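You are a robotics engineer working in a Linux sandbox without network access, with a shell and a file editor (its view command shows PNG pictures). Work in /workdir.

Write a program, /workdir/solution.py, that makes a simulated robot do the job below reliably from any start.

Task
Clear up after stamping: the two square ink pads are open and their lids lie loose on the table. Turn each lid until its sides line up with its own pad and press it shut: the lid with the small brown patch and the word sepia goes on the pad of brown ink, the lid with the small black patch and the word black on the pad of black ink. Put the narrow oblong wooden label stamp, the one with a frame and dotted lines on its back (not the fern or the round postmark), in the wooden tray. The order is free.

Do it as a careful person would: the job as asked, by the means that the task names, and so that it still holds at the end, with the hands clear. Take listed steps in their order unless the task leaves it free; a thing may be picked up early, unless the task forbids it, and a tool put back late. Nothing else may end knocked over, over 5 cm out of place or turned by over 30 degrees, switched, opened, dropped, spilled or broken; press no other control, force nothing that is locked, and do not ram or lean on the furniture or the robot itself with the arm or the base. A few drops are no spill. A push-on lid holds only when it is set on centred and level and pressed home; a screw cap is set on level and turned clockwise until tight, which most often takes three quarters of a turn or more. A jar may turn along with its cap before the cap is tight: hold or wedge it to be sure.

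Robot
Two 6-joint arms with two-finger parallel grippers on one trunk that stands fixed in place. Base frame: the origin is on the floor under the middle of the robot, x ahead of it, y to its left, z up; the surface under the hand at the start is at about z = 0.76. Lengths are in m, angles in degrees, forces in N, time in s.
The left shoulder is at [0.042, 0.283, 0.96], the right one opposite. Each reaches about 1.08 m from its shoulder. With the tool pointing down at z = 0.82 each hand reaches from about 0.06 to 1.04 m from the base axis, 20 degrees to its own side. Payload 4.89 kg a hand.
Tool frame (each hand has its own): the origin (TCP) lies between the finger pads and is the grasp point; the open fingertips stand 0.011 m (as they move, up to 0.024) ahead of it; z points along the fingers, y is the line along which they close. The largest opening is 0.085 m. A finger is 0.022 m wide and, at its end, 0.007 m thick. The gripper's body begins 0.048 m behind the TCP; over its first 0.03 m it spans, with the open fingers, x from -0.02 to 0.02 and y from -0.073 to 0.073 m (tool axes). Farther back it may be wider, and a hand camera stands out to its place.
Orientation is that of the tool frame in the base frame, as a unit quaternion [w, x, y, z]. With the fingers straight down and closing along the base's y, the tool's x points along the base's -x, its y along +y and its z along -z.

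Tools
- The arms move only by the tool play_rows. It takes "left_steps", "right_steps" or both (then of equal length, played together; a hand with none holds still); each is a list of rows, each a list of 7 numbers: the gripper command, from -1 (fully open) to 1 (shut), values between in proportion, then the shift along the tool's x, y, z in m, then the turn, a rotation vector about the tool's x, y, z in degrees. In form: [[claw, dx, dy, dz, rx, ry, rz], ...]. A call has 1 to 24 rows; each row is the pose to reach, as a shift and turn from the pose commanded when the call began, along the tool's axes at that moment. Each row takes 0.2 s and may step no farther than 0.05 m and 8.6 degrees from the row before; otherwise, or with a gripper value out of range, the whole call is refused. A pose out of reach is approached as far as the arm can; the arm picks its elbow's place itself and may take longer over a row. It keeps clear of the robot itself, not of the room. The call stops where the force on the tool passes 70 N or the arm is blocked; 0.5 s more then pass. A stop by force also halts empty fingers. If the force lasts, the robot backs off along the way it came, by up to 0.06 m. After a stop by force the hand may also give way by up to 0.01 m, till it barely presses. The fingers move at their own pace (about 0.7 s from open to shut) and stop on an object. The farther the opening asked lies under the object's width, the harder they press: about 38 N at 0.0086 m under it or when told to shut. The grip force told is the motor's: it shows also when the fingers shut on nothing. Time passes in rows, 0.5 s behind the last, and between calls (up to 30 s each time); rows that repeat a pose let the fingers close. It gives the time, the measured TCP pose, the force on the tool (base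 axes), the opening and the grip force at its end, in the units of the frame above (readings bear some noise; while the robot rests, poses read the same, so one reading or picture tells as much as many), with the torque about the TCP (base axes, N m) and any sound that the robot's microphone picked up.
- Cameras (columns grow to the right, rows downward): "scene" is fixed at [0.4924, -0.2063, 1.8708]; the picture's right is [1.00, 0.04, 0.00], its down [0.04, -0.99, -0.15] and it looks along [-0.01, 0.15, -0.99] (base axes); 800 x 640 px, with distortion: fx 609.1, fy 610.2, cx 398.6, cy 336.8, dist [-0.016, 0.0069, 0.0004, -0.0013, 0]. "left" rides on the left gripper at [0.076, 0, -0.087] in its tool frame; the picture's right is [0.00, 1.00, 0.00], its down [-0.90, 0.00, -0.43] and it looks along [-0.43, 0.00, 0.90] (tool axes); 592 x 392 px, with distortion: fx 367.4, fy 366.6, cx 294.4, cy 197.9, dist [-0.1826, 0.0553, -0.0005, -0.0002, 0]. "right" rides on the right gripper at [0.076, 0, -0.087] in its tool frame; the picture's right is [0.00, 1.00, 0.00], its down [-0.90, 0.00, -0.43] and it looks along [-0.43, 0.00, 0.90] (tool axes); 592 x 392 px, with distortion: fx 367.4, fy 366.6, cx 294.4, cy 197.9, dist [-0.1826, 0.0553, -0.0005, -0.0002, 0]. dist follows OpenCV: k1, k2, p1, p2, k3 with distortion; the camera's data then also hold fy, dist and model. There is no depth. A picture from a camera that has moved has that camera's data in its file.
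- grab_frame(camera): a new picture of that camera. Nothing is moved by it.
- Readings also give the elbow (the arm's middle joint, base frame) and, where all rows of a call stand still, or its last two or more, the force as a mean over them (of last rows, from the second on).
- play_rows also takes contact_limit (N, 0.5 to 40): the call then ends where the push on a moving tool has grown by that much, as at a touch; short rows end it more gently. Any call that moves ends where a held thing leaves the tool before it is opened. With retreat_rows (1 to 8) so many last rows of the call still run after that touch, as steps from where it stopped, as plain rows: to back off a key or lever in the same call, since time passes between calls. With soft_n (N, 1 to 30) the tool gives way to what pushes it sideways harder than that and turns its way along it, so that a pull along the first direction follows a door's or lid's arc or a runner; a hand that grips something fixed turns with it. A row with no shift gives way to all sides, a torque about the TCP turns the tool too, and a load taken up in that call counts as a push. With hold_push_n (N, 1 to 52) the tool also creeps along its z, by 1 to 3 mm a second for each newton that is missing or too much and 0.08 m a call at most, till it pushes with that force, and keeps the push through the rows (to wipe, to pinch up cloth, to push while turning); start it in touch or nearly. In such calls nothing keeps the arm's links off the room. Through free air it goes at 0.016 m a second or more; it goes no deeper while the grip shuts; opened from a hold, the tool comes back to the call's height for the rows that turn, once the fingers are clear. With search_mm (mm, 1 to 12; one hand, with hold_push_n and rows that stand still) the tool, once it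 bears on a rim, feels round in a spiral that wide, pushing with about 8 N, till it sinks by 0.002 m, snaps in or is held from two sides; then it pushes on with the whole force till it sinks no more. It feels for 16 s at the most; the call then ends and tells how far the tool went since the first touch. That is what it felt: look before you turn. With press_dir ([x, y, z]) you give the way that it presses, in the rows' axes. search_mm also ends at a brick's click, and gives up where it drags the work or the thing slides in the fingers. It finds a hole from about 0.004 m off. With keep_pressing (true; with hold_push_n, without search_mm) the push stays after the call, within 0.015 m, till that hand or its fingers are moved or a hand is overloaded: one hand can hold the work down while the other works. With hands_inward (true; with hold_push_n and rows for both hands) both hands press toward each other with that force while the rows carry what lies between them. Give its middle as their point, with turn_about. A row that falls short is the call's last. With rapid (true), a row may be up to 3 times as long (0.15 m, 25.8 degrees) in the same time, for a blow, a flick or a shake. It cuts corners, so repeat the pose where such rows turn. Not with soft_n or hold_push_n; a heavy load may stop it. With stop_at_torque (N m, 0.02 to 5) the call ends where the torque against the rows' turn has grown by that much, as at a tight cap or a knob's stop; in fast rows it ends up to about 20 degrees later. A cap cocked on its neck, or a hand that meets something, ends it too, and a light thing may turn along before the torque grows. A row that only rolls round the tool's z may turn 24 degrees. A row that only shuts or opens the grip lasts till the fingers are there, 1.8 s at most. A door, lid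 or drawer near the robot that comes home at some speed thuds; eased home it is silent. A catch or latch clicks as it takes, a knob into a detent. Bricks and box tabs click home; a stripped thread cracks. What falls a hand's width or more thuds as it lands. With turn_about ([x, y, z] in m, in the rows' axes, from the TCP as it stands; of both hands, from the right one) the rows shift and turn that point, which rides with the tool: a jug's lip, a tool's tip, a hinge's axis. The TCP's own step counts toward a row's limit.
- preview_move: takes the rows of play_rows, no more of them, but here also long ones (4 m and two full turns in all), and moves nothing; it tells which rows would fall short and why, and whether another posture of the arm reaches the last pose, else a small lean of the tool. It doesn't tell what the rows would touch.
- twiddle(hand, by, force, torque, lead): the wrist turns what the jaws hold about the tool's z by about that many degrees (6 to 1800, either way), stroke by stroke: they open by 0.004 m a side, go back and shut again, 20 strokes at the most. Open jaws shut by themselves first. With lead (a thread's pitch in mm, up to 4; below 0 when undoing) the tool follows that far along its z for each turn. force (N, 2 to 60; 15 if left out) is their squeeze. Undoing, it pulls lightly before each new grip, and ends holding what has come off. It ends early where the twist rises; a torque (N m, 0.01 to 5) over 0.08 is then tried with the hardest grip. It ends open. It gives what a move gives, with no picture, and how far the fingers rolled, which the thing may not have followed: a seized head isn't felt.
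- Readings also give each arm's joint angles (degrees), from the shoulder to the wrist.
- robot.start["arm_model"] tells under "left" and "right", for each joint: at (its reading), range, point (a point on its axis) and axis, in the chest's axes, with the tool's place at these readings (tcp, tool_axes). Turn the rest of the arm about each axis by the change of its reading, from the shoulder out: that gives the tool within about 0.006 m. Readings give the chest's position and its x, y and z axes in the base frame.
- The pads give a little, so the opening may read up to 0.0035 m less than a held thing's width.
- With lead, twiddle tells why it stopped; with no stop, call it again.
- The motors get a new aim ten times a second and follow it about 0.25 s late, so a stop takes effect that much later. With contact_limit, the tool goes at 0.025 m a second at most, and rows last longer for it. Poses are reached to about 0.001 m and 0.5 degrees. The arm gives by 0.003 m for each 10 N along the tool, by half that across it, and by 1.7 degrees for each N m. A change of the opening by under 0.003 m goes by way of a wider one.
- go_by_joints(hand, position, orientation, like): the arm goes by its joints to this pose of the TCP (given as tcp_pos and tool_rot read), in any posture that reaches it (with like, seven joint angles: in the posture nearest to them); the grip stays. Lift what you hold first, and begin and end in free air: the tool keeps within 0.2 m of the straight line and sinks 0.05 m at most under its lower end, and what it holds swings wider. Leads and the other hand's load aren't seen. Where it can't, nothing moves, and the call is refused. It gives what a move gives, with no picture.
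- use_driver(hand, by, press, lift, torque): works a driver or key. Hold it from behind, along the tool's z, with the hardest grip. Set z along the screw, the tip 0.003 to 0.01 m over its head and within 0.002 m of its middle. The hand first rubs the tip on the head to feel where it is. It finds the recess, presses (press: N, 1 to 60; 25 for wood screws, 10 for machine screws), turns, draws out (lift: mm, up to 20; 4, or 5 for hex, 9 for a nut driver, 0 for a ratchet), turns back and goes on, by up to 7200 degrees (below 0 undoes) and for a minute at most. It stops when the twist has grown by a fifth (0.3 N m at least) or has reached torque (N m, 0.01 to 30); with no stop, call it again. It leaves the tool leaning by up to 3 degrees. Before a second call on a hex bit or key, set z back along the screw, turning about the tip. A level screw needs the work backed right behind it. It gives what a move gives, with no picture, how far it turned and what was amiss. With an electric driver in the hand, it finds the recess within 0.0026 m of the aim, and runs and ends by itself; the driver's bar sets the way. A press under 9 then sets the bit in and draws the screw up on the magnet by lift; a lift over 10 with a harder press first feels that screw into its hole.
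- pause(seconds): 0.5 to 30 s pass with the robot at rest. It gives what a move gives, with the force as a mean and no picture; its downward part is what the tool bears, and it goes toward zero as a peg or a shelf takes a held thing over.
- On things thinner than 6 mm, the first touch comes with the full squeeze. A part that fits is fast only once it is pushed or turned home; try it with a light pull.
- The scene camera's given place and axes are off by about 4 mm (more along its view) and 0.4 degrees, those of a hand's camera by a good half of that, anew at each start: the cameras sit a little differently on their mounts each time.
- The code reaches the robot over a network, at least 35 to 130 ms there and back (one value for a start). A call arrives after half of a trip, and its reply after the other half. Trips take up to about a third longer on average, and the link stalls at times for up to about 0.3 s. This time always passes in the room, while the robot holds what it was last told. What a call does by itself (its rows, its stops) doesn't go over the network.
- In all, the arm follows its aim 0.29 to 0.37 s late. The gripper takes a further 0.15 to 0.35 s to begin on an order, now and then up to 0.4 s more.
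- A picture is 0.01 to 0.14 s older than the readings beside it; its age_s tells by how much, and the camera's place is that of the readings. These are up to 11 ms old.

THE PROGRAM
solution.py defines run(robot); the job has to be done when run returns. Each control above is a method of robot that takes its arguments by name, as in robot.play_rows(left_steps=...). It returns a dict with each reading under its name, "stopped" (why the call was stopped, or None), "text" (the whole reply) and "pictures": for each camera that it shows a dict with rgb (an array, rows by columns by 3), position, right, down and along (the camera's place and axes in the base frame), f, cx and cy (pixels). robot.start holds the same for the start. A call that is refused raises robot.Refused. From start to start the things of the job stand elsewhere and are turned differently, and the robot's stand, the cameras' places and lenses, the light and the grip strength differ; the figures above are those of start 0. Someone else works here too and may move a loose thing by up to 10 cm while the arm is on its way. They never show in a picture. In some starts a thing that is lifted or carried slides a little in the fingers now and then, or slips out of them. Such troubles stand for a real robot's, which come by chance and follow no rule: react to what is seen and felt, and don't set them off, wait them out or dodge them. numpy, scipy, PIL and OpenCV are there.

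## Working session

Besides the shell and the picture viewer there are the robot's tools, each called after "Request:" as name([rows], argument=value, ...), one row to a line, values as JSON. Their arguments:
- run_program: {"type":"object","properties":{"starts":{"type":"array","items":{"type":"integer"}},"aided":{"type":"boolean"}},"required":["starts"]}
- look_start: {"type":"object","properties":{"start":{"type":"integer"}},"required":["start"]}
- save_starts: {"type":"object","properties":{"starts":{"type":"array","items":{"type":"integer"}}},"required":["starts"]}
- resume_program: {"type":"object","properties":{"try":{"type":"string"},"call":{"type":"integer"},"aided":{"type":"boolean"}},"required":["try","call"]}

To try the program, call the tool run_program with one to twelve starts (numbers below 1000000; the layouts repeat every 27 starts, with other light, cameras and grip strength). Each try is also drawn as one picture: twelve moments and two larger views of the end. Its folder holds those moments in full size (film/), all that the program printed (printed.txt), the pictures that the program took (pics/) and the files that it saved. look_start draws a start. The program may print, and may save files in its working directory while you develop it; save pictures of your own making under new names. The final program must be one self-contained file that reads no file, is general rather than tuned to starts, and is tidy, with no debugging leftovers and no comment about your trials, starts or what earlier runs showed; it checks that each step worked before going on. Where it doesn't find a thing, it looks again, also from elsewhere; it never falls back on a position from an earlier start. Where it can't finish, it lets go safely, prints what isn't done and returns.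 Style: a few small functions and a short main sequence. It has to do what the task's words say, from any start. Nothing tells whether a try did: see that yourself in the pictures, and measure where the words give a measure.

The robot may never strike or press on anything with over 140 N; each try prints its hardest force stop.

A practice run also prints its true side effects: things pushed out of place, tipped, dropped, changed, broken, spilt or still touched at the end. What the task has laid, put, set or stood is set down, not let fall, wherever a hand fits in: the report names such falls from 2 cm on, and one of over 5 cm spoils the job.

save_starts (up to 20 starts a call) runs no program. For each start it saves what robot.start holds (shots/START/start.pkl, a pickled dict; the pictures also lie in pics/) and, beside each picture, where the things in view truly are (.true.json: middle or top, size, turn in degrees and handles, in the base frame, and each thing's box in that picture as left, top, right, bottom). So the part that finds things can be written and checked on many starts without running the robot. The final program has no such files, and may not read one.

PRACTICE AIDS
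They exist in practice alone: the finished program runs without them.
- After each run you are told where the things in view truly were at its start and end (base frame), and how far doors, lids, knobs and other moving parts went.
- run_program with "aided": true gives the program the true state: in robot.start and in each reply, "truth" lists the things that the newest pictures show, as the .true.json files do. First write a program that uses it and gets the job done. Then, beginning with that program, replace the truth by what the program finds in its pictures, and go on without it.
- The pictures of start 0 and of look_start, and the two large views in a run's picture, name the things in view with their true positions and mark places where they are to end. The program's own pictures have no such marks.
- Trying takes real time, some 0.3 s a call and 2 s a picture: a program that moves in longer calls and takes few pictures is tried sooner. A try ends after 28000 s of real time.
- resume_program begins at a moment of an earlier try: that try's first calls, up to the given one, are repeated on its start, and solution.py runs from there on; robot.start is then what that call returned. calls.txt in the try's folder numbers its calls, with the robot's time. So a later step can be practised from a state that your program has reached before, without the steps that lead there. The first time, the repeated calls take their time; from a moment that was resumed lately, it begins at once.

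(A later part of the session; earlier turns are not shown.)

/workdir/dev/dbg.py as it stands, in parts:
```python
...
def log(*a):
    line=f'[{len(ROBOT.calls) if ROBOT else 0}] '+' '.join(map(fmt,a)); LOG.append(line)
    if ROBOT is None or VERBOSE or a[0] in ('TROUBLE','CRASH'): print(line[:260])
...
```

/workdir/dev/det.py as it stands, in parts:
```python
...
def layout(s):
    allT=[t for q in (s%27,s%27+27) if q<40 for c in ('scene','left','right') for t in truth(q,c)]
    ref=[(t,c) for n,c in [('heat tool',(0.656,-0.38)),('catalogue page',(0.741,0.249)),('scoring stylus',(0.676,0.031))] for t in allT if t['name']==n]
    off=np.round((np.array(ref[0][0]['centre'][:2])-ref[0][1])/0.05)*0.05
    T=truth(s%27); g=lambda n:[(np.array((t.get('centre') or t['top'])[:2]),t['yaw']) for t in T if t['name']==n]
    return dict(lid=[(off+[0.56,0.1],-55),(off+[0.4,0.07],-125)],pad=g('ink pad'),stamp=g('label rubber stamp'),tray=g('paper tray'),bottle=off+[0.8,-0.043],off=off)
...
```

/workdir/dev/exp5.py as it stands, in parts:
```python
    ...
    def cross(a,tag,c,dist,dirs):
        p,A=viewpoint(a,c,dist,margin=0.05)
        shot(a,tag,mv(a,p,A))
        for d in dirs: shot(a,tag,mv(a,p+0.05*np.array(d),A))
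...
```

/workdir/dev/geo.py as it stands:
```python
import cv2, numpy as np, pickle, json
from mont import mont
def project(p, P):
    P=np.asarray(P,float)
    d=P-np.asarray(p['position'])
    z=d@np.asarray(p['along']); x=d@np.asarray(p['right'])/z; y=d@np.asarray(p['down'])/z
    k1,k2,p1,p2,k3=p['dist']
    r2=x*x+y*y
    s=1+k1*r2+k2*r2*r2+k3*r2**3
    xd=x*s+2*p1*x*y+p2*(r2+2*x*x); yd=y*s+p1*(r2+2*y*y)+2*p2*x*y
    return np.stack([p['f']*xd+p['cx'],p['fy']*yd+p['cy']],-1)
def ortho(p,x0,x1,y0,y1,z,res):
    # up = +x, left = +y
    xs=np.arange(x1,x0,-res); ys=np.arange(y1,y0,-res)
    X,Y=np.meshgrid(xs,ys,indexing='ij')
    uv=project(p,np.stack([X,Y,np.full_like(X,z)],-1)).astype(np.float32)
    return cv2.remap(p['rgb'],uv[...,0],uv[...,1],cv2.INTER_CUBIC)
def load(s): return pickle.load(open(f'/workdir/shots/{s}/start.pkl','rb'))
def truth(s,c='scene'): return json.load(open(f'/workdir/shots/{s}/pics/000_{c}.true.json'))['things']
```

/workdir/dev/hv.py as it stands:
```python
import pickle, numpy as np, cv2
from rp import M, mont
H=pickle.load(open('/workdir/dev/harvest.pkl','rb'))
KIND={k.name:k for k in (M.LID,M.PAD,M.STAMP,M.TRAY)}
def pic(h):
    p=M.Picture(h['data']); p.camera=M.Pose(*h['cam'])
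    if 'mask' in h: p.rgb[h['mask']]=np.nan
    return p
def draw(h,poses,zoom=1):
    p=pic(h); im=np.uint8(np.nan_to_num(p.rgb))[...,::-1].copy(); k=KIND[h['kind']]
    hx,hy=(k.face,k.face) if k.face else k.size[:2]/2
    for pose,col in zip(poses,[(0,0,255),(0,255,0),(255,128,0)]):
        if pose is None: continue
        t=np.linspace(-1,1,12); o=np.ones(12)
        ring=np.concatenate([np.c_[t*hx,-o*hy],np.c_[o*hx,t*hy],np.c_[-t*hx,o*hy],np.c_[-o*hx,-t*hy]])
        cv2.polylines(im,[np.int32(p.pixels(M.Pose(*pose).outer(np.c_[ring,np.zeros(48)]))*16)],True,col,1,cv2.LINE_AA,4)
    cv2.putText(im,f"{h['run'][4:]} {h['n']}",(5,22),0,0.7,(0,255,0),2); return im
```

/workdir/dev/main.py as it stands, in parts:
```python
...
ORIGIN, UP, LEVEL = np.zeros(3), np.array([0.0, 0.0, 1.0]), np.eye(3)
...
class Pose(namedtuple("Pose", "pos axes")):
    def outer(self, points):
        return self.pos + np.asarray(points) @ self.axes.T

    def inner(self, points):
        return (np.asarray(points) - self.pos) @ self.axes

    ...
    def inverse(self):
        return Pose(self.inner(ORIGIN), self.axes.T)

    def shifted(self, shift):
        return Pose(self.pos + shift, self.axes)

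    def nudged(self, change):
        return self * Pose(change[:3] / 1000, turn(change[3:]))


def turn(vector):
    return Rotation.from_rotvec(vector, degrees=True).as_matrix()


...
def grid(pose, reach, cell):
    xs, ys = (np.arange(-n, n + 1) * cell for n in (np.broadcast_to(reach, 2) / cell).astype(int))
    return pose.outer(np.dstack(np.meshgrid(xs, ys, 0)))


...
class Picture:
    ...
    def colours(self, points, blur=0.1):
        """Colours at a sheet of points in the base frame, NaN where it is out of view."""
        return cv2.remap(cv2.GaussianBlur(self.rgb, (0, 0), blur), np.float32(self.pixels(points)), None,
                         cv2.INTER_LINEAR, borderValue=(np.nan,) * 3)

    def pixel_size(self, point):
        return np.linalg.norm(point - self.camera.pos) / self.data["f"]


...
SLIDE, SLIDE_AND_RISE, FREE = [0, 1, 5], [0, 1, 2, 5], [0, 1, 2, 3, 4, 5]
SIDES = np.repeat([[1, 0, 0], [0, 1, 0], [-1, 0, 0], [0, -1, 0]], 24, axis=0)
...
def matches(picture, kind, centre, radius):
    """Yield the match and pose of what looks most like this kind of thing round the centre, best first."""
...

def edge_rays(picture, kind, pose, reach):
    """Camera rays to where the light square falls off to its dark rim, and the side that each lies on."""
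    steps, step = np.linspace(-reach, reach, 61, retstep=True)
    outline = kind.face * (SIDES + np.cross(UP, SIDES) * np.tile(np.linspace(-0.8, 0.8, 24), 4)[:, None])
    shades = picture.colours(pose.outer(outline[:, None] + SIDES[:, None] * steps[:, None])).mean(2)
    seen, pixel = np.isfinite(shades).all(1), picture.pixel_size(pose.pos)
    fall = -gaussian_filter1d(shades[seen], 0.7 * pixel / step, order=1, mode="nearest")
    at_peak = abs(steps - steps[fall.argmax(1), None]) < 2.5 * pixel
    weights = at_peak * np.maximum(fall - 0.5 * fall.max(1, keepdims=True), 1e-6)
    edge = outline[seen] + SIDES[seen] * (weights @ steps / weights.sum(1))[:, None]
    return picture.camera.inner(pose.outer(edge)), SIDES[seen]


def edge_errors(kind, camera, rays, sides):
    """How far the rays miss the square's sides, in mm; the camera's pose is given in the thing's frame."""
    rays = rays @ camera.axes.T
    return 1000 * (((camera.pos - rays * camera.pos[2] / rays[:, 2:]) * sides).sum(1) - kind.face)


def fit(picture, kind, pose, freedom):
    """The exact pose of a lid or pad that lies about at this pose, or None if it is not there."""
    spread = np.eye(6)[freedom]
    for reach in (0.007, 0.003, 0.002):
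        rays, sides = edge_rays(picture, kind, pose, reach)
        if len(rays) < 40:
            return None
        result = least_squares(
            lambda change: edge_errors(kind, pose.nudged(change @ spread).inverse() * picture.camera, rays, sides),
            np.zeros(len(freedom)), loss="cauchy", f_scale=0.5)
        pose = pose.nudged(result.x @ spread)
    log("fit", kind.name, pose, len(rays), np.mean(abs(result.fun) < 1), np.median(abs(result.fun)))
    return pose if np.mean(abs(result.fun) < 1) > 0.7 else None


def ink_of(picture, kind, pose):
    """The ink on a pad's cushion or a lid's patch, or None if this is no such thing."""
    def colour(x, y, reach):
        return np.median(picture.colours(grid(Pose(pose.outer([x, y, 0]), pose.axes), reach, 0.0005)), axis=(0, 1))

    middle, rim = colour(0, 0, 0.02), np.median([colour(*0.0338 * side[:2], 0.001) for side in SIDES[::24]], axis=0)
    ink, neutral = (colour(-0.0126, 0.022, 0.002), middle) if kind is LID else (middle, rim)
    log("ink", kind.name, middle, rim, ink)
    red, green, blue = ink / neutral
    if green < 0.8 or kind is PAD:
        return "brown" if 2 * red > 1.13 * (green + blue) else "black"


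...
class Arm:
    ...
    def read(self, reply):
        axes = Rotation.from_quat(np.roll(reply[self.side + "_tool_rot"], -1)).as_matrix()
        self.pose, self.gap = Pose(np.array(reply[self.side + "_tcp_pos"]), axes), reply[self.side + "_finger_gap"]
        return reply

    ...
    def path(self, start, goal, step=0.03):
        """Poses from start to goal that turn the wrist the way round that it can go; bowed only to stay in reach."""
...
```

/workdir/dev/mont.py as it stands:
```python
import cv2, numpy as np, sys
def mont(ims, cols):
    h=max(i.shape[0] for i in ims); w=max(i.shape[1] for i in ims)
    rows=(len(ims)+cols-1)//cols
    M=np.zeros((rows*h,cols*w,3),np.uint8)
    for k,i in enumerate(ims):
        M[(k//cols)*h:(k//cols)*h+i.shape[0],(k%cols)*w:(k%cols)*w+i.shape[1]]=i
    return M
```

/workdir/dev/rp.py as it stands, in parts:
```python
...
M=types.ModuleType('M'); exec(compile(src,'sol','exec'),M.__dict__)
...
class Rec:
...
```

View /workdir/dev/m0.png

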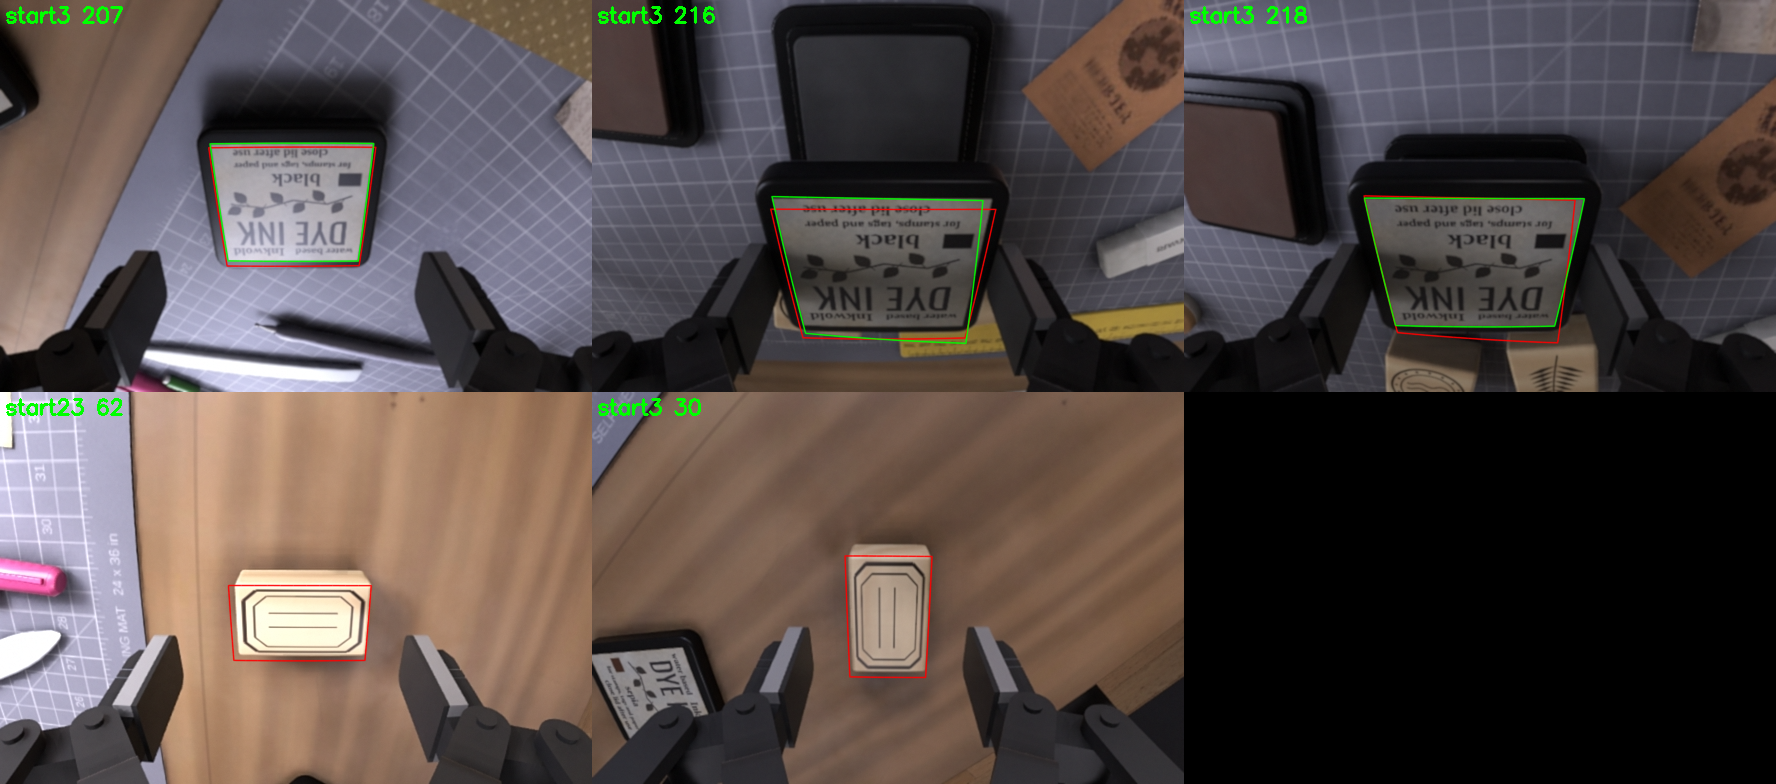

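```bash
cd /workdir/dev && python - <<'EOF'
from geo import truth
import numpy as np
for s in (0,1,2,3,4,5,22,23,24,30):
    for t in truth(s):
        if t['name'] in('label rubber stamp','paper tray'): print(s,{k:v for k,v in t.items() if k!='box'})
EOF
grep -h confirm ../runs/01[01]*/log.txt; grep -h "set down\|gripped" ../runs/01[01]*/log.txt | head -30
```

```text
0 {'name': 'label rubber stamp', 'centre': [0.332, -0.13, 0.772], 'size': [0.056, 0.034, 0.025], 'yaw': 1.0, 'tilt': 0, 'foot_top_z': [0.76, 0.785]}
0 {'name': 'paper tray', 'top': [0.355, -0.319, 0.764], 'size': [0.136, 0.246], 'yaw': -142.0}
1 {'name': 'label rubber stamp', 'centre': [0.387, -0.074, 0.772], 'size': [0.056, 0.034, 0.025], 'yaw': -138.0, 'tilt': 0, 'foot_top_z': [0.76, 0.785]}
1 {'name': 'paper tray', 'top': [0.347, -0.371, 0.764], 'size': [0.136, 0.246], 'yaw': -25.0}
2 {'name': 'label rubber stamp', 'centre': [0.352, -0.026, 0.772], 'size': [0.056, 0.034, 0.025], 'yaw': -71.0, 'tilt': 0, 'foot_top_z': [0.76, 0.785]}
2 {'name': 'paper tray', 'top': [0.333, -0.478, 0.764], 'size': [0.136, 0.246], 'yaw': 17.0}
3 {'name': 'label rubber stamp', 'centre': [0.354, -0.018, 0.772], 'size': [0.056, 0.034, 0.025], 'yaw': 138.0, 'tilt': 0, 'foot_top_z': [0.76, 0.785]}
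3 {'name': 'paper tray', 'top': [0.352, -0.359, 0.764], 'size': [0.136, 0.246], 'yaw': 50.0}
4 {'name': 'label rubber stamp', 'centre': [0.344, -0.106, 0.772], 'size': [0.056, 0.034, 0.025], 'yaw': -136.0, 'tilt': 0, 'foot_top_z': [0.76, 0.785]}
4 {'name': 'paper tray', 'top': [0.326, -0.465, 0.764], 'size': [0.136, 0.246], 'yaw': -55.0}
5 {'name': 'label rubber stamp', 'centre': [0.422, -0.098, 0.774], 'size': [0.056, 0.034, 0.025], 'yaw': -42.0, 'tilt': 2, 'foot_top_z': [0.76, 0.787]}
5 {'name': 'paper tray', 'top': [0.307, -0.37, 0.764], 'size': [0.136, 0.246], 'yaw': -26.0}
22 {'name': 'label rubber stamp', 'centre': [0.4, -0.078, 0.772], 'size': [0.056, 0.034, 0.025], 'yaw': -82.0, 'tilt': 0, 'foot_top_z': [0.76, 0.785]}
22 {'name': 'paper tray', 'top': [0.343, -0.449, 0.764], 'size': [0.136, 0.246], 'yaw': -92.0}
23 {'name': 'label rubber stamp', 'centre': [0.355, 0.001, 0.772], 'size': [0.056, 0.034, 0.025], 'yaw': 2.0, 'tilt': 0, 'foot_top_z': [0.76, 0.785]}
23 {'name': 'paper tray', 'top': [0.362, -0.343, 0.764], 'size': [0.136, 0.246], 'yaw': 18.0}
24 {'name': 'label rubber stamp', 'centre': [0.244, 0.162, 0.772], 'size': [0.056, 0.034, 0.025], 'yaw': 178.0, 'tilt': 0, 'foot_top_z': [0.76, 0.785]}
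24 {'name': 'paper tray', 'top': [0.33, -0.166, 0.764], 'size': [0.136, 0.246], 'yaw': 26.0}
30 {'name': 'label rubber stamp', 'centre': [0.354, -0.018, 0.772], 'size': [0.056, 0.034, 0.025], 'yaw': 138.0, 'tilt': 0, 'foot_top_z': [0.76, 0.785]}
30 {'name': 'paper tray', 'top': [0.352, -0.359, 0.764], 'size': [0.136, 0.246], 'yaw': 50.0}
[26] confirm 0.600 (0.3337 -0.1307 0.7850 | 0.0 0.0 0.0)
[69] confirm 0.702 (0.3534 -0.0263 0.7850 | 108.0 0.0 0.0)
[26] confirm 0.603 (0.4022 -0.2108 0.7850 | 24.0 0.0 0.0)
[34] confirm 0.236 (0.4070 -0.0817 0.7850 | 0.0 0.0 0.0)
[74] confirm 0.632 (0.3999 0.0067 0.7850 | 99.0 0.0 0.0)
[26] confirm 0.147 (0.3337 -0.1409 0.7850 | 0.0 0.0 0.0)
[52] confirm 0.606 (0.2645 -0.1713 0.7850 | 0.0 0.0 0.0)
[28] confirm 0.585 (0.3848 -0.0773 0.7850 | 42.0 0.0 0.0)
[33] confirm 0.622 (0.3977 -0.0791 0.7850 | 99.0 0.0 0.0)
[30] confirm 0.122 (0.3613 -0.0070 0.7850 | 171.0 0.0 0.0)
[62] confirm 0.348 (0.4181 -0.0465 0.7850 | 3.0 0.0 0.0)
[92] confirm 0.464 (0.4155 -0.0450 0.7850 | 3.0 0.0 0.0)
[122] confirm 0.455 (0.4150 -0.0452 0.7850 | 3.0 0.0 0.0)
[152] confirm 0.490 (0.4159 -0.0460 0.7850 | 3.0 0.0 0.0)
[30] confirm 0.307 (0.3576 -0.0209 0.7850 | 138.0 0.0 0.0)
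[60] confirm 0.312 (0.3576 -0.0209 0.7850 | 141.0 0.0 0.0)
[90] confirm 0.305 (0.3576 -0.0209 0.7850 | 141.0 0.0 0.0)
[120] confirm 0.302 (0.3568 -0.0209 0.7850 | 138.0 0.0 0.0)
[150] confirm 0.314 (0.3576 -0.0209 0.7850 | 138.0 0.0 0.0)
[35] set down stopped in row 12 (right hand): the force on the tool changed by as much as was asked; the commanded pose now lies on the row's line, as far along as the tool got [0.001  0.0004 0.0005]
[77] set down stopped in row 12 (right hand): the force on the tool changed by as much as was asked; the commanded pose now lies on the row's line, as far along as the tool got [-0.001  -0.0005  0.0034]
[34] set down stopped in row 12 (right hand): the force on the tool changed by as much as was asked; the commanded pose now lies on the row's line, as far along as the tool got [ 0.0006 -0.0004  0.0006]
[82] set down stopped in row 13 (right hand): the force on the tool changed by as much as was asked; the commanded pose now lies on the row's line, as far along as the tool got [-0.0004 -0.0013 -0.0001]
[154] set down stopped in row 13 (left hand): the force on the tool changed by as much as was asked; the commanded pose now lies on the row's line, as far along as the tool got [ 0.0019 -0.0009  0.0001]
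[202] set down stopped in row 13 (left hand): the force on the tool changed by as much as was asked; the commanded pose now lies on the row's line, as far along as the tool got [-0.0009 -0.0015  0.0002]
[254] set down stopped in row 12 (left hand): the force on the tool changed by as much as was asked; the commanded pose now lies on the row's line, as far along as the tool got [-0.0008 -0.0001  0.0002]
[340] set down stopped in row 13 (left hand): the force on the tool changed by as much as was asked; the commanded pose now lies on the row's line, as far along as the tool got [-0.0001 -0.0001  0.0001]
[388] set down stopped in row 12 (left hand): the force on the tool changed by as much as was asked; the commanded pose now lies on the row's line, as far along as the tool got [0.0004 0.0007 0.0007]
[447] set down stopped in row 14 (left hand): the force on the tool changed by as much as was asked; the commanded pose now lies on the row's line, as far along as the tool got [0.0004 0.0005 0.    ]
[55] gripped 0.034 [-0.0019 -0.0012 -0.0001]
[60] set down [0.0009 0.0001 0.    ]
[120] gripped 0.074 [ 0.0001 -0.0006  0.    ]
[173] gripped 0.074 [-0.0005  0.0003  0.0012]
[31] gripped 0.034 [ 0.0014 -0.0003  0.0002]
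[36] set down [ 0.0014 -0.0014  0.0042]
[100] gripped 0.074 [-0.0003  0.001   0.0007]
[156] gripped 0.074 [ 0.0013  0.     -0.0006]
[37] gripped 0.056 [ 0.     -0.0001  0.0006]
[43] set down [ 0.0004 -0.0008  0.0006]
[103] gripped 0.074 [-0.0012 -0.0004  0.0003]
[157] gripped 0.074 [ 0.0012  0.0012 -0.0005]
[93] gripped 0.074 [-0.0001 -0.0002  0.0005]
[149] gripped 0.074 [ 0.0001 -0.      0.0005]
[210] gripped 0.074 [ 0.0009 -0.0011 -0.0006]
[266] gripped 0.074 [-0.0003 -0.0007  0.0003]
```

```bash
cd /workdir/dev && python - <<'EOF'
from hv import *
c=[h for h in H if h['what']=='confirm' and h['kind']=='label stamp']
for h in c:
    p=pic(h); cam=p.camera; pose=M.Pose(*h['pose']); row=[]
    for d in np.arange(-0.008,0.0161,0.002):
        p.camera=cam.shifted(d*M.UP)
        m,f=next(M.matches(p,M.STAMP,pose.pos,0.012)); row.append(m)
    print(h['run'],h['n'],np.round(row,2))
EOF
```

```text
011_start0 26 [0.17 0.18 0.18 0.18 0.17 0.16 0.17 0.16 0.16 0.16 0.16 0.17 0.17]
011_start0 52 [0.41 0.38 0.37 0.51 0.61 0.69 0.71 0.65 0.51 0.4  0.41 0.48 0.51]
011_start1 28 [0.39 0.38 0.35 0.45 0.58 0.73 0.75 0.71 0.59 0.44 0.35 0.35 0.39]
011_start22 33 [0.31 0.26 0.26 0.45 0.62 0.71 0.64 0.47 0.31 0.24 0.32 0.39 0.42]
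011_start23 30 [0.13 0.13 0.13 0.13 0.13 0.13 0.13 0.12 0.12 0.13 0.13 0.13 0.14]
011_start23 62 [0.32 0.31 0.29 0.28 0.35 0.49 0.63 0.66 0.62 0.5  0.35 0.32 0.34]
011_start23 92 [0.36 0.39 0.36 0.35 0.46 0.64 0.75 0.79 0.73 0.6  0.46 0.45 0.45]
011_start23 122 [0.38 0.39 0.36 0.35 0.46 0.63 0.75 0.77 0.71 0.58 0.44 0.42 0.46]
011_start23 152 [0.38 0.38 0.34 0.36 0.49 0.64 0.75 0.77 0.7  0.55 0.42 0.42 0.45]
011_start3 30 [0.29 0.36 0.35 0.35 0.31 0.43 0.53 0.58 0.57 0.52 0.39 0.33 0.34]
011_start3 60 [0.28 0.36 0.35 0.35 0.31 0.42 0.55 0.59 0.58 0.51 0.41 0.34 0.33]
011_start3 90 [0.29 0.37 0.35 0.35 0.31 0.42 0.53 0.57 0.56 0.52 0.39 0.32 0.33]
011_start3 120 [0.29 0.35 0.36 0.35 0.3  0.43 0.53 0.57 0.56 0.5  0.4  0.33 0.32]
011_start3 150 [0.31 0.36 0.35 0.34 0.31 0.45 0.53 0.61 0.63 0.52 0.44 0.36 0.35]
```

```bash
cd /workdir/dev && python - <<'EOF'
from geo import load, mont
from det import layout
import cv2, numpy as np
for s in range(27):
    L=layout(s); print(s,L['off'],[c for c,_ in L['stamp']],[c for c,_ in L['tray']], load(s)['left_tcp_pos'],load(s)['right_tcp_pos'])
ims=[load(s)['pictures']['scene']['rgb'][...,::-1] for s in (24,2,13,25)]
cv2.imwrite('m0.png',mont(ims,2))
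EOF
```

```text
0 [0. 0.] [array([ 0.332, -0.13 ])] [array([ 0.355, -0.319])] [0.5908, 0.213, 1.0285] [0.5915, -0.2639, 1.0255]
1 [0. 0.] [array([ 0.387, -0.074])] [array([ 0.347, -0.371])] [0.6506, 0.2891, 1.0621] [0.7056, -0.2904, 1.0253]
2 [-0.05  0.05] [array([ 0.352, -0.026])] [array([ 0.333, -0.478])] [0.645, 0.1933, 0.9625] [0.5044, -0.2446, 1.0048]
3 [0.   0.05] [array([ 0.354, -0.018])] [array([ 0.352, -0.359])] [0.6311, 0.3318, 1.0217] [0.5334, -0.1725, 1.0383]
4 [-0.05  0.05] [array([ 0.344, -0.106])] [array([ 0.326, -0.465])] [0.6194, 0.2947, 0.9847] [0.5359, -0.3053, 1.0408]
5 [-0.05  0.  ] [array([ 0.422, -0.098])] [array([ 0.307, -0.37 ])] [0.5198, 0.21, 0.9905] [0.6204, -0.265, 0.9951]
6 [0. 0.] [array([0.295, 0.053])] [array([ 0.374, -0.161])] [0.5643, 0.2713, 0.9909] [0.5848, -0.1536, 0.9773]
7 [0.  0.1] [array([0.341, 0.068])] [array([ 0.366, -0.296])] [0.6924, 0.4087, 1.0428] [0.5936, -0.1972, 1.0048]
8 [0.   0.05] [array([0.421, 0.013])] [array([ 0.341, -0.35 ])] [0.6375, 0.3068, 1.0075] [0.5783, -0.2687, 1.0625]
9 [0.  0.1] [array([ 0.256, -0.082])] [array([ 0.374, -0.306])] [0.6867, 0.3404, 1.0081] [0.5424, -0.1407, 1.0582]
10 [-0.05  0.1 ] [array([0.221, 0.057])] [array([ 0.29 , -0.326])] [0.5102, 0.3164, 1.0268] [0.5492, -0.1118, 1.0247]
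11 [-0.05  0.  ] [array([0.251, 0.02 ])] [array([ 0.379, -0.324])] [0.6142, 0.2407, 1.0514] [0.504, -0.2452, 0.9645]
12 [0. 0.] [array([ 0.253, -0.263])] [array([ 0.416, -0.439])] [0.5506, 0.1041, 1.0571] [0.6386, -0.3257, 0.9905]
13 [0. 0.] [array([0.289, 0.047])] [array([ 0.358, -0.229])] [0.59, 0.2523, 1.017] [0.6155, -0.2368, 1.0478]
14 [-0.05  0.1 ] [array([ 0.21 , -0.022])] [array([ 0.319, -0.258])] [0.565, 0.3347, 0.9657] [0.5996, -0.2156, 1.0265]
15 [0.   0.05] [array([ 0.272, -0.048])] [array([ 0.367, -0.279])] [0.632, 0.295, 0.9994] [0.5239, -0.1995, 1.0223]
16 [0.  0.1] [array([ 0.332, -0.008])] [array([ 0.363, -0.186])] [0.6628, 0.362, 1.0366] [0.5527, -0.0933, 1.0678]
17 [-0.05  0.15] [array([ 0.234, -0.014])] [array([ 0.292, -0.263])] [0.5973, 0.4394, 1.0573] [0.5562, -0.0676, 0.9669]
18 [-0.05  0.  ] [array([0.217, 0.121])] [array([ 0.373, -0.375])] [0.5649, 0.2357, 1.0484] [0.658, -0.2899, 1.0541]
19 [-0.05  0.05] [array([0.227, 0.098])] [array([ 0.327, -0.143])] [0.6207, 0.4263, 0.976] [0.53, -0.1835, 1.0246]
20 [-0.05  0.05] [array([ 0.204, -0.026])] [array([ 0.284, -0.308])] [0.6827, 0.3909, 1.0162] [0.6086, -0.2645, 1.0191]
21 [0.   0.05] [array([ 0.404, -0.211])] [array([ 0.335, -0.347])] [0.6724, 0.207, 0.9882] [0.5183, -0.2126, 1.0299]
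22 [-0.05  0.05] [array([ 0.4  , -0.078])] [array([ 0.343, -0.449])] [0.6676, 0.3273, 0.9831] [0.531, -0.1795, 0.9804]
23 [0.   0.05] [array([0.355, 0.001])] [array([ 0.362, -0.343])] [0.6111, 0.2559, 1.0514] [0.5513, -0.2494, 0.9766]
24 [-0.05  0.05] [array([0.244, 0.162])] [array([ 0.33 , -0.166])] [0.5787, 0.4245, 1.047] [0.5951, -0.1782, 0.9753]
25 [0.   0.05] [array([ 0.356, -0.054])] [array([ 0.304, -0.284])] [0.651, 0.2879, 1.0298] [0.6097, -0.1995, 1.0074]
26 [0.  0.1] [array([ 0.386, -0.076])] [array([ 0.338, -0.325])] [0.6903, 0.3183, 1.0409] [0.5262, -0.1926, 1.0228]
```

View /workdir/dev/m0.png

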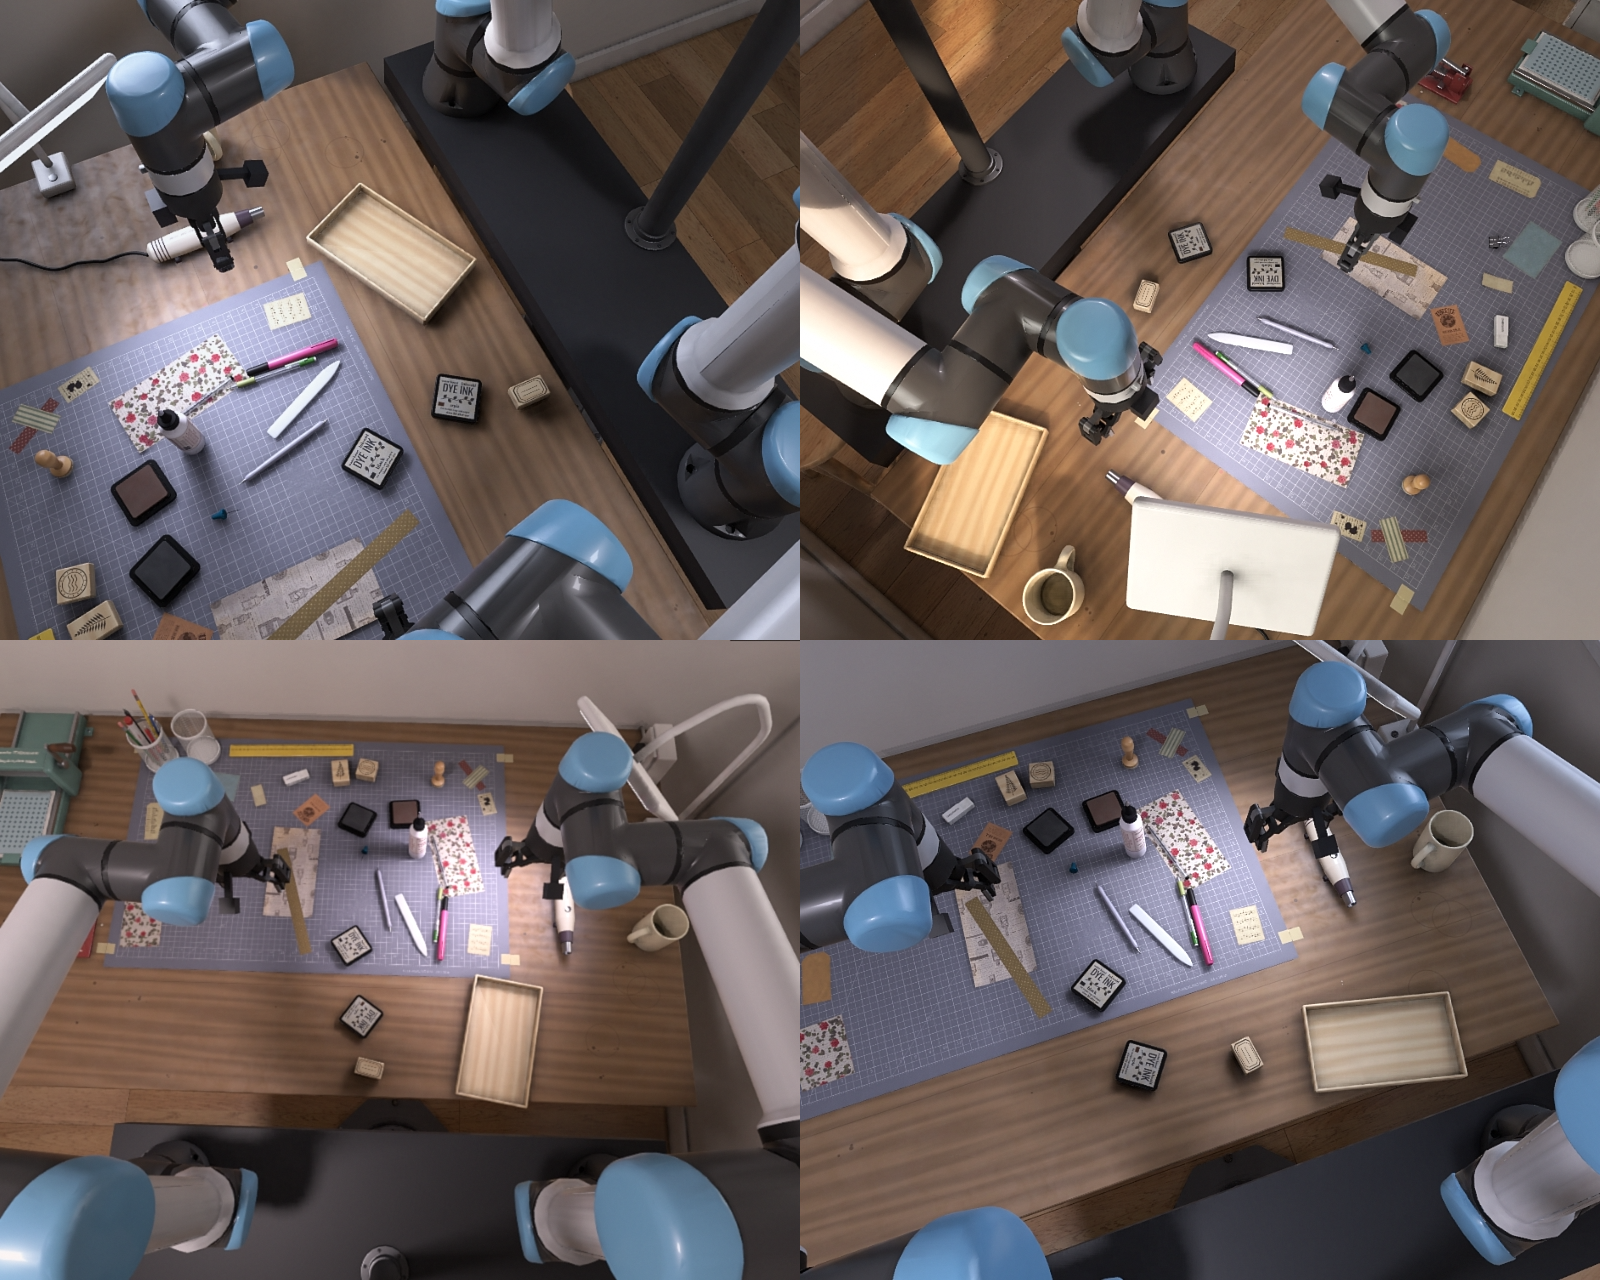

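```bash
cd /workdir/dev && python - <<'EOF'
import re
s=open('main.py').read()
a=s.index('def edge_rays'); b=s.index('def edge_errors')
s=s[:a]+'''def edge_rays(picture, kind, pose, reach):
    """Camera rays to where the light square falls off to its dark rim, and the side that each lies on."""
    steps, step = np.linspace(-reach, reach, 81, retstep=True)
    outline = kind.face * (SIDES + np.cross(UP, SIDES) * np.tile(np.linspace(-0.8, 0.8, 24), 4)[:, None])
    shades = picture.colours(pose.outer(outline[:, None] + SIDES[:, None] * steps[:, None])).mean(2)
    seen, width = np.isfinite(shades).all(1), max(0.7 * picture.pixel_size(pose.pos), reach / 10)
    fall, share = (-gaussian_filter1d(layer, width / step, order=1, mode="nearest")
                   for layer in (shades[seen], np.log(shades[seen] + 5)))
    fall *= abs(steps - steps[share.argmax(1), None]) < 4 * width
    weights = np.maximum(fall - 0.5 * fall.max(1, keepdims=True), 1e-9)
    edge = outline[seen] + SIDES[seen] * (weights @ steps / weights.sum(1))[:, None]
    return picture.camera.inner(pose.outer(edge)), SIDES[seen]


'''+s[b:]
a=s.index('def fit('); b=s.index('def ink_of')
s=s[:a]+'''def fit(picture, kind, pose, freedom):
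    """The exact pose of a lid or pad that lies about at this pose, or None if it is not there."""
    for reach, free in ((0.014, SLIDE), (0.008, freedom), (0.004, freedom), (0.003, freedom)):
        spread = np.eye(6)[free]
        rays, sides = edge_rays(picture, kind, pose, reach)
        if len(rays) < 40:
            return None
        result = least_squares(
            lambda change: edge_errors(kind, pose.nudged(change @ spread).inverse() * picture.camera, rays, sides),
            np.zeros(len(free)), loss="cauchy", f_scale=150 * reach)
        pose = pose.nudged(result.x @ spread)
    log("fit", kind.name, pose, len(rays), np.mean(abs(result.fun) < 0.7), np.median(abs(result.fun)))
    return pose if np.mean(abs(result.fun) < 0.7) > 0.85 else None


'''+s[b:]
open('main.py','w').write(s)
EOF
cat > t5.py <<'EOF'
from hv import *
import sys
L=[]; M.log=lambda *a:L.append(a)
rng=np.random.default_rng(0); tot=bad=none=0
for h in H:
    if h['what']!='fit': continue
    p=pic(h); k=KIND[h['kind']]; pose=M.Pose(*h['pose']); r=M.fit(p,k,pose,h['freedom']); a=L[-1]
    old=None if h['res'] is None else M.Pose(*h['res'])
    d=None if r is None or old is None else 1000*(r.pos-old.pos)
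    flag='' 
    if r is not None:
        for _ in range(4):
            ch=rng.normal(size=6)*[4,4,2,2,2,4] if len(h['freedom'])==6 else rng.normal(size=6)*[4,4,2*(len(h['freedom'])==4),0,0,4]
            q=M.fit(p,k,r.nudged(ch),h['freedom']); tot+=1
            if q is None: none+=1; flag+=f' None{ch.round(0)}'
            elif np.linalg.norm(q.pos-r.pos)>0.001: bad+=1; flag+=f' BAD{ch.round(0)}{1000*(q.pos-r.pos)}'
    if r is None or old is None or np.abs(d).max()>0.6 or flag or a[4]<0.97:
        print(h['run'],h['n'],h['caller'],h['kind'],len(h['freedom']),'old' if old else 'oldNone','new' if r else 'newNone',None if d is None else d.round(1),a[3],round(a[4],2),round(a[5],3),flag)
print(tot,none,bad)
EOF
time python t5.py
```

```text
011_start0 87 calibrate lid 4 old new [-0.   0.1 -0.6] 96 1.0 0.067 
011_start0 126 press_shut pad 3 old new [ 0. -0.  0.] 66 1.0 0.239  None[-4.  3.  0. -0. -0.  1.]
011_start1 106 press_shut pad 3 old new [-0. -0.  0.] 66 0.98 0.091  None[-12.  -2.  -0.  -0.  -0.  -1.]
011_start22 164 press_shut pad 3 old new [ 0. -0.  0.] 44 1.0 0.037  None[-8. -6. -0.  0.  0. -1.]
011_start23 175 calibrate lid 4 old new [ 4.7 -6.7  0.2] 96 1.0 0.05 
011_start23 177 calibrate lid 4 old new [ 4.6 -6.6  2.1] 96 1.0 0.07 
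011_start23 184 calibrate lid 4 old new [9.6 6.1 1.6] 96 1.0 0.044 
011_start23 186 calibrate lid 4 old new [11.5  8.2 -0.2] 96 1.0 0.078 
011_start23 188 calibrate lid 4 oldNone new None 96 1.0 0.041 
011_start23 200 calibrate lid 4 old new [-7.2 -5.1  0.2] 96 1.0 0.04 
011_start23 202 calibrate lid 4 old new [-8.  -6.   0.6] 96 1.0 0.04 
011_start23 204 calibrate lid 4 old new [-11.2  -7.9  -1. ] 96 1.0 0.064 
011_start23 211 calibrate lid 4 old new [9.7 6.  1.9] 96 1.0 0.04 
011_start23 213 calibrate lid 4 old new [11.4  8.   0.4] 96 1.0 0.066 
011_start23 215 calibrate lid 4 old new [7.7 5.5 0.2] 96 1.0 0.045 
011_start23 230 calibrate lid 4 old new [8.9 5.8 1. ] 96 1.0 0.038 
011_start23 232 calibrate lid 4 old new [12.   8.4 -2. ] 96 1.0 0.065 
011_start23 234 calibrate lid 4 old new [7.  5.3 0.7] 96 1.0 0.049 
011_start23 250 calibrate lid 4 old new [2.9 3.3 1.9] 96 1.0 0.077 
011_start23 252 calibrate lid 4 old new [6.1 8.9 2.1] 96 1.0 0.06 
011_start23 254 calibrate lid 4 old new [5.9 8.8 0.6] 96 1.0 0.052 
011_start23 268 calibrate lid 4 old new [2.8 3.3 1.9] 96 1.0 0.07 
011_start23 270 calibrate lid 4 old new [6.1 8.8 2.2] 96 1.0 0.05 
011_start23 272 calibrate lid 4 old new [ 6.   8.5 -0.1] 96 1.0 0.048 
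011_start23 286 calibrate lid 4 old new [2.8 3.2 2. ] 96 1.0 0.084 
011_start23 288 calibrate lid 4 old new [5.9 8.7 4.6] 96 1.0 0.064 
011_start23 290 calibrate lid 4 old new [5.9 8.8 0.6] 96 1.0 0.044 
011_start23 304 calibrate lid 4 old new [2.9 3.2 2.1] 96 1.0 0.087 
011_start23 306 calibrate lid 4 old new [6.1 8.9 2.7] 96 1.0 0.064 
011_start23 308 calibrate lid 4 old new [5.9 9.  1. ] 96 1.0 0.042 
011_start23 322 calibrate lid 4 old new [2.8 3.3 1.8] 96 1.0 0.08 
011_start23 324 calibrate lid 4 old new [6.2 8.9 1.1] 96 1.0 0.051 
011_start23 326 calibrate lid 4 old new [6.  8.7 0.4] 96 1.0 0.051 
011_start24 99 press_shut pad 3 old new [-0. -0.  0.] 62 1.0 0.124  None[-5.  3. -0.  0.  0.  6.]
011_start3 165 calibrate lid 4 old new [-0.   0.  -0.6] 96 1.0 0.062 
011_start3 216 measure_hold lid 6 old new [-1.7  1.2 -0.9] 96 1.0 0.026 
011_start3 216 press_shut pad 3 old newNone None 96 1.0 0.026 
011_start3 272 press_shut pad 3 old newNone None 96 1.0 0.019 
828 4 0
real	1m8.688s
user	1m7.564s
sys	0m0.913s
```

```bash
cd /workdir/dev && python - <<'EOF'
s=open('main.py').read()
s=s.replace('''    seen, width = np.isfinite(shades).all(1), max(0.7 * picture.pixel_size(pose.pos), reach / 10)
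    fall, share = (-gaussian_filter1d(layer, width / step, order=1, mode="nearest")
                   for layer in (shades[seen], np.log(shades[seen] + 5)))
''','''    seen = np.isfinite(shades[:, abs(steps) < 0.0031]).all(1)
    width = max(0.7 * picture.pixel_size(pose.pos), reach / 10)
    fall, share = (np.nan_to_num(-gaussian_filter1d(layer, width / step, order=1, mode="nearest"))
                   for layer in (shades[seen], np.log(shades[seen] + 5)))
''')
s=s.replace('''        if len(rays) < 40:
            return None
''','''        if abs(sides).sum(0)[:2].min() < 12:
            return None
''')
open('main.py','w').write(s)
EOF
python t5.py | grep -v start23; python - <<'EOF'
from hv import *
M.log=lambda *a:None
sel=[h for h in H if h['what']=='fit' and h['caller']=='press_shut']
ims=[]
for h in sel:
    r=M.fit(pic(h),M.PAD,M.Pose(*h['pose']),h['freedom']); ims.append(draw(h,[h['pose'],r])[:260])
    print(h['run'],h['n'],np.unique(M.edge_rays(pic(h),M.PAD,r,0.003)[1],axis=0,return_counts=True)[1])
cv2.imwrite('m0.png',mont(ims,3))
EOF
```

```text
011_start0 87 calibrate lid 4 old new [-0.   0.1 -0.6] 96 1.0 0.067 
011_start1 106 press_shut pad 3 old new [-0. -0.  0.] 66 0.98 0.091  None[-12.  -2.  -0.  -0.  -0.  -1.]
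011_start3 165 calibrate lid 4 old new [-0.   0.  -0.6] 96 1.0 0.062 
011_start3 216 measure_hold lid 6 old new [-1.7  1.2 -0.9] 96 1.0 0.026 
011_start3 272 press_shut pad 3 old new [0. 0. 0.] 44 1.0 0.026  None[ 9.  1.  0. -0. -0.  5.]
836 2 0
011_start0 126 [24 21 21]
011_start0 180 [24 10 10]
011_start1 106 [24 21 21]
011_start1 163 [24 22 22]
011_start22 109 [24 19 19]
011_start22 164 [24 10 10]
011_start24 99 [24 19 19]
011_start24 156 [24 12 12]
011_start3 216 [24 20 20]
011_start3 272 [24 10 10]
```

View /workdir/dev/m0.png

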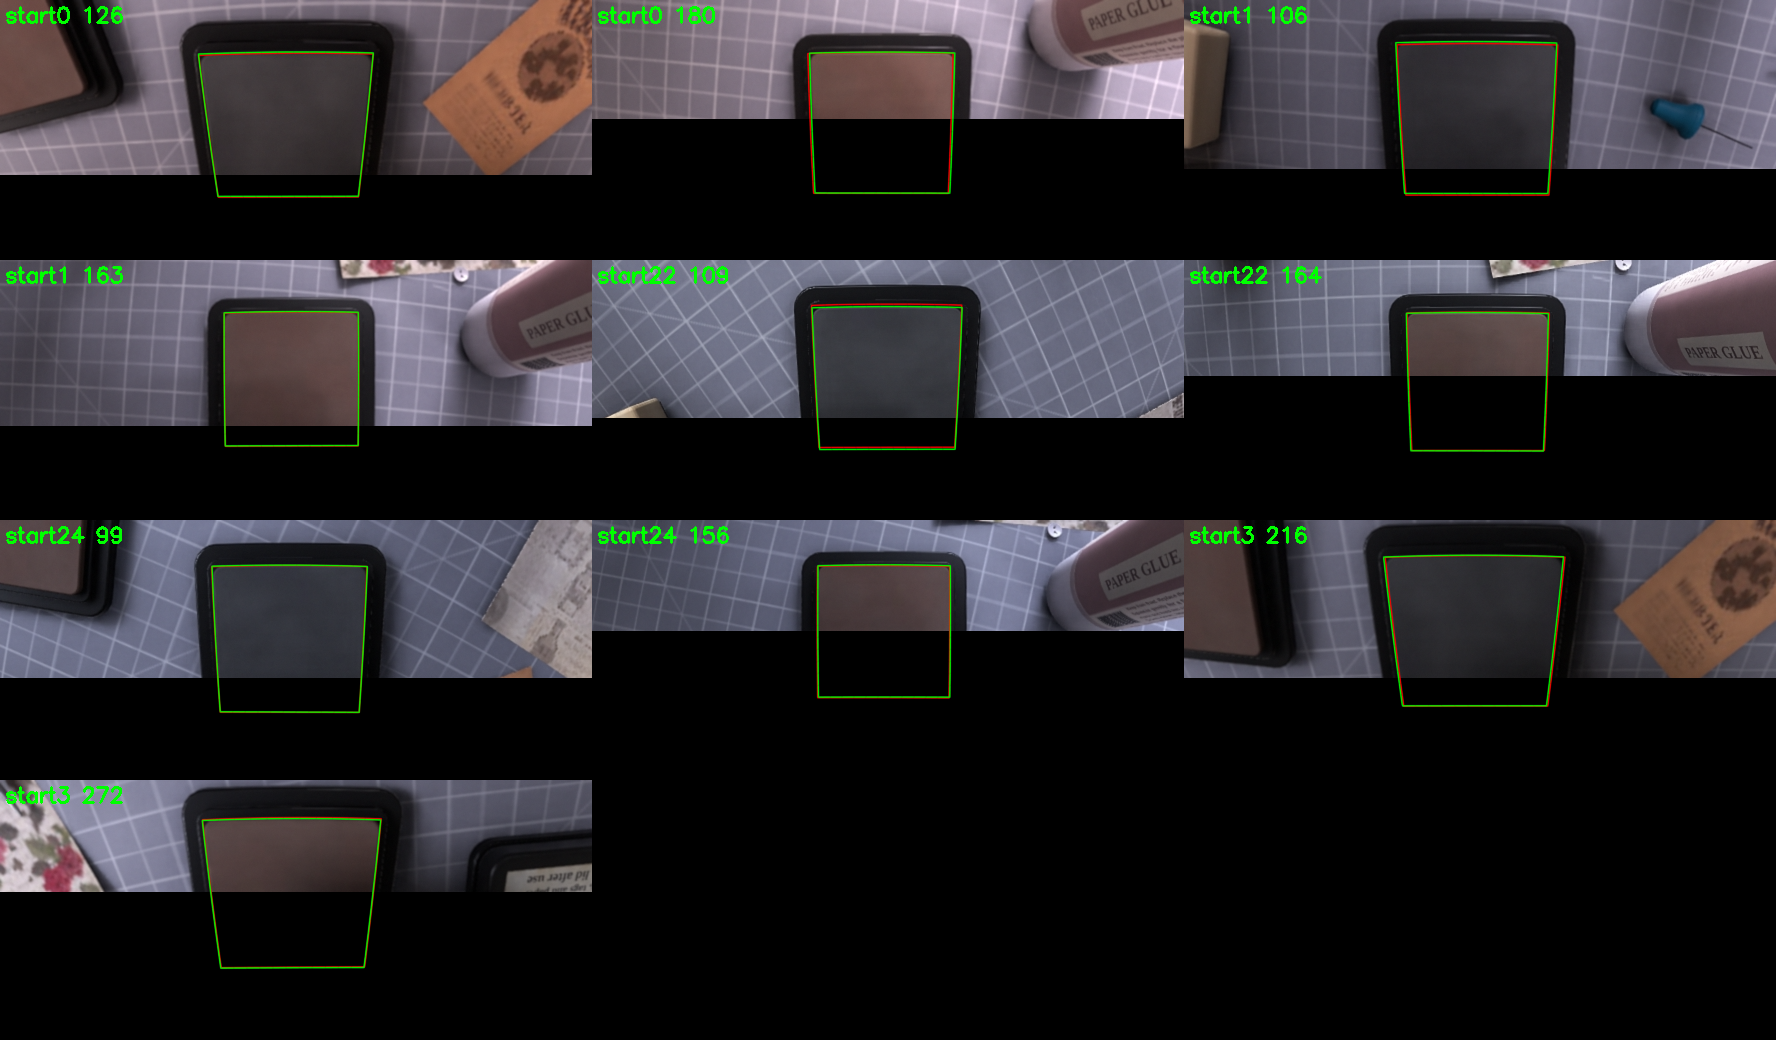

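```bash
cd /workdir/dev && cat > t6.py <<'EOF'
from rp import *
import glob, os
cases=[]
for d in sorted(glob.glob('/workdir/runs/01[01]_*')):
    name=os.path.basename(d); R=Rec(name); seen=set()
    for m in re.finditer(r'\[(\d+)\] (match label stamp|confirm) ([\d.]+) \(([-\d.]+) ([-\d.]+) [-\d.]+ \| ([-\d.]+)',R.log):
        n,sc,x,y,yaw=int(m[1]),float(m[3]),float(m[4]),float(m[5]),float(m[6])
        key=(m[2],round(x,2),round(y,2))
        if key in seen or sc<(0.55 if m[2]!='confirm' else 0.3): continue
        seen.add(key); cases.append((name,n,m[2][:5],R.pic(n),np.array([x,y,0.785]),yaw,sc))
pickle.dump([(a,b,c,p.data,tuple(p.camera),e,f,g) for a,b,c,p,e,f,g in cases],open('stampcases.pkl','wb'))
ims=[]
for name,n,w,p,c,yaw,sc in cases:
    im=np.uint8(np.nan_to_num(p.colours(M.grid(M.Pose(c,M.turn(yaw*M.UP)),(0.04,0.028),0.0004))))[...,::-1].copy(); cv2.putText(im,f'{name[4:]} {w} {sc:.2f}',(2,12),0,0.4,(0,255,0),1); ims.append(im)
cv2.imwrite('m0.png',mont(ims,8)); print(len(cases))
EOF
python t6.py
```

```text
33
```

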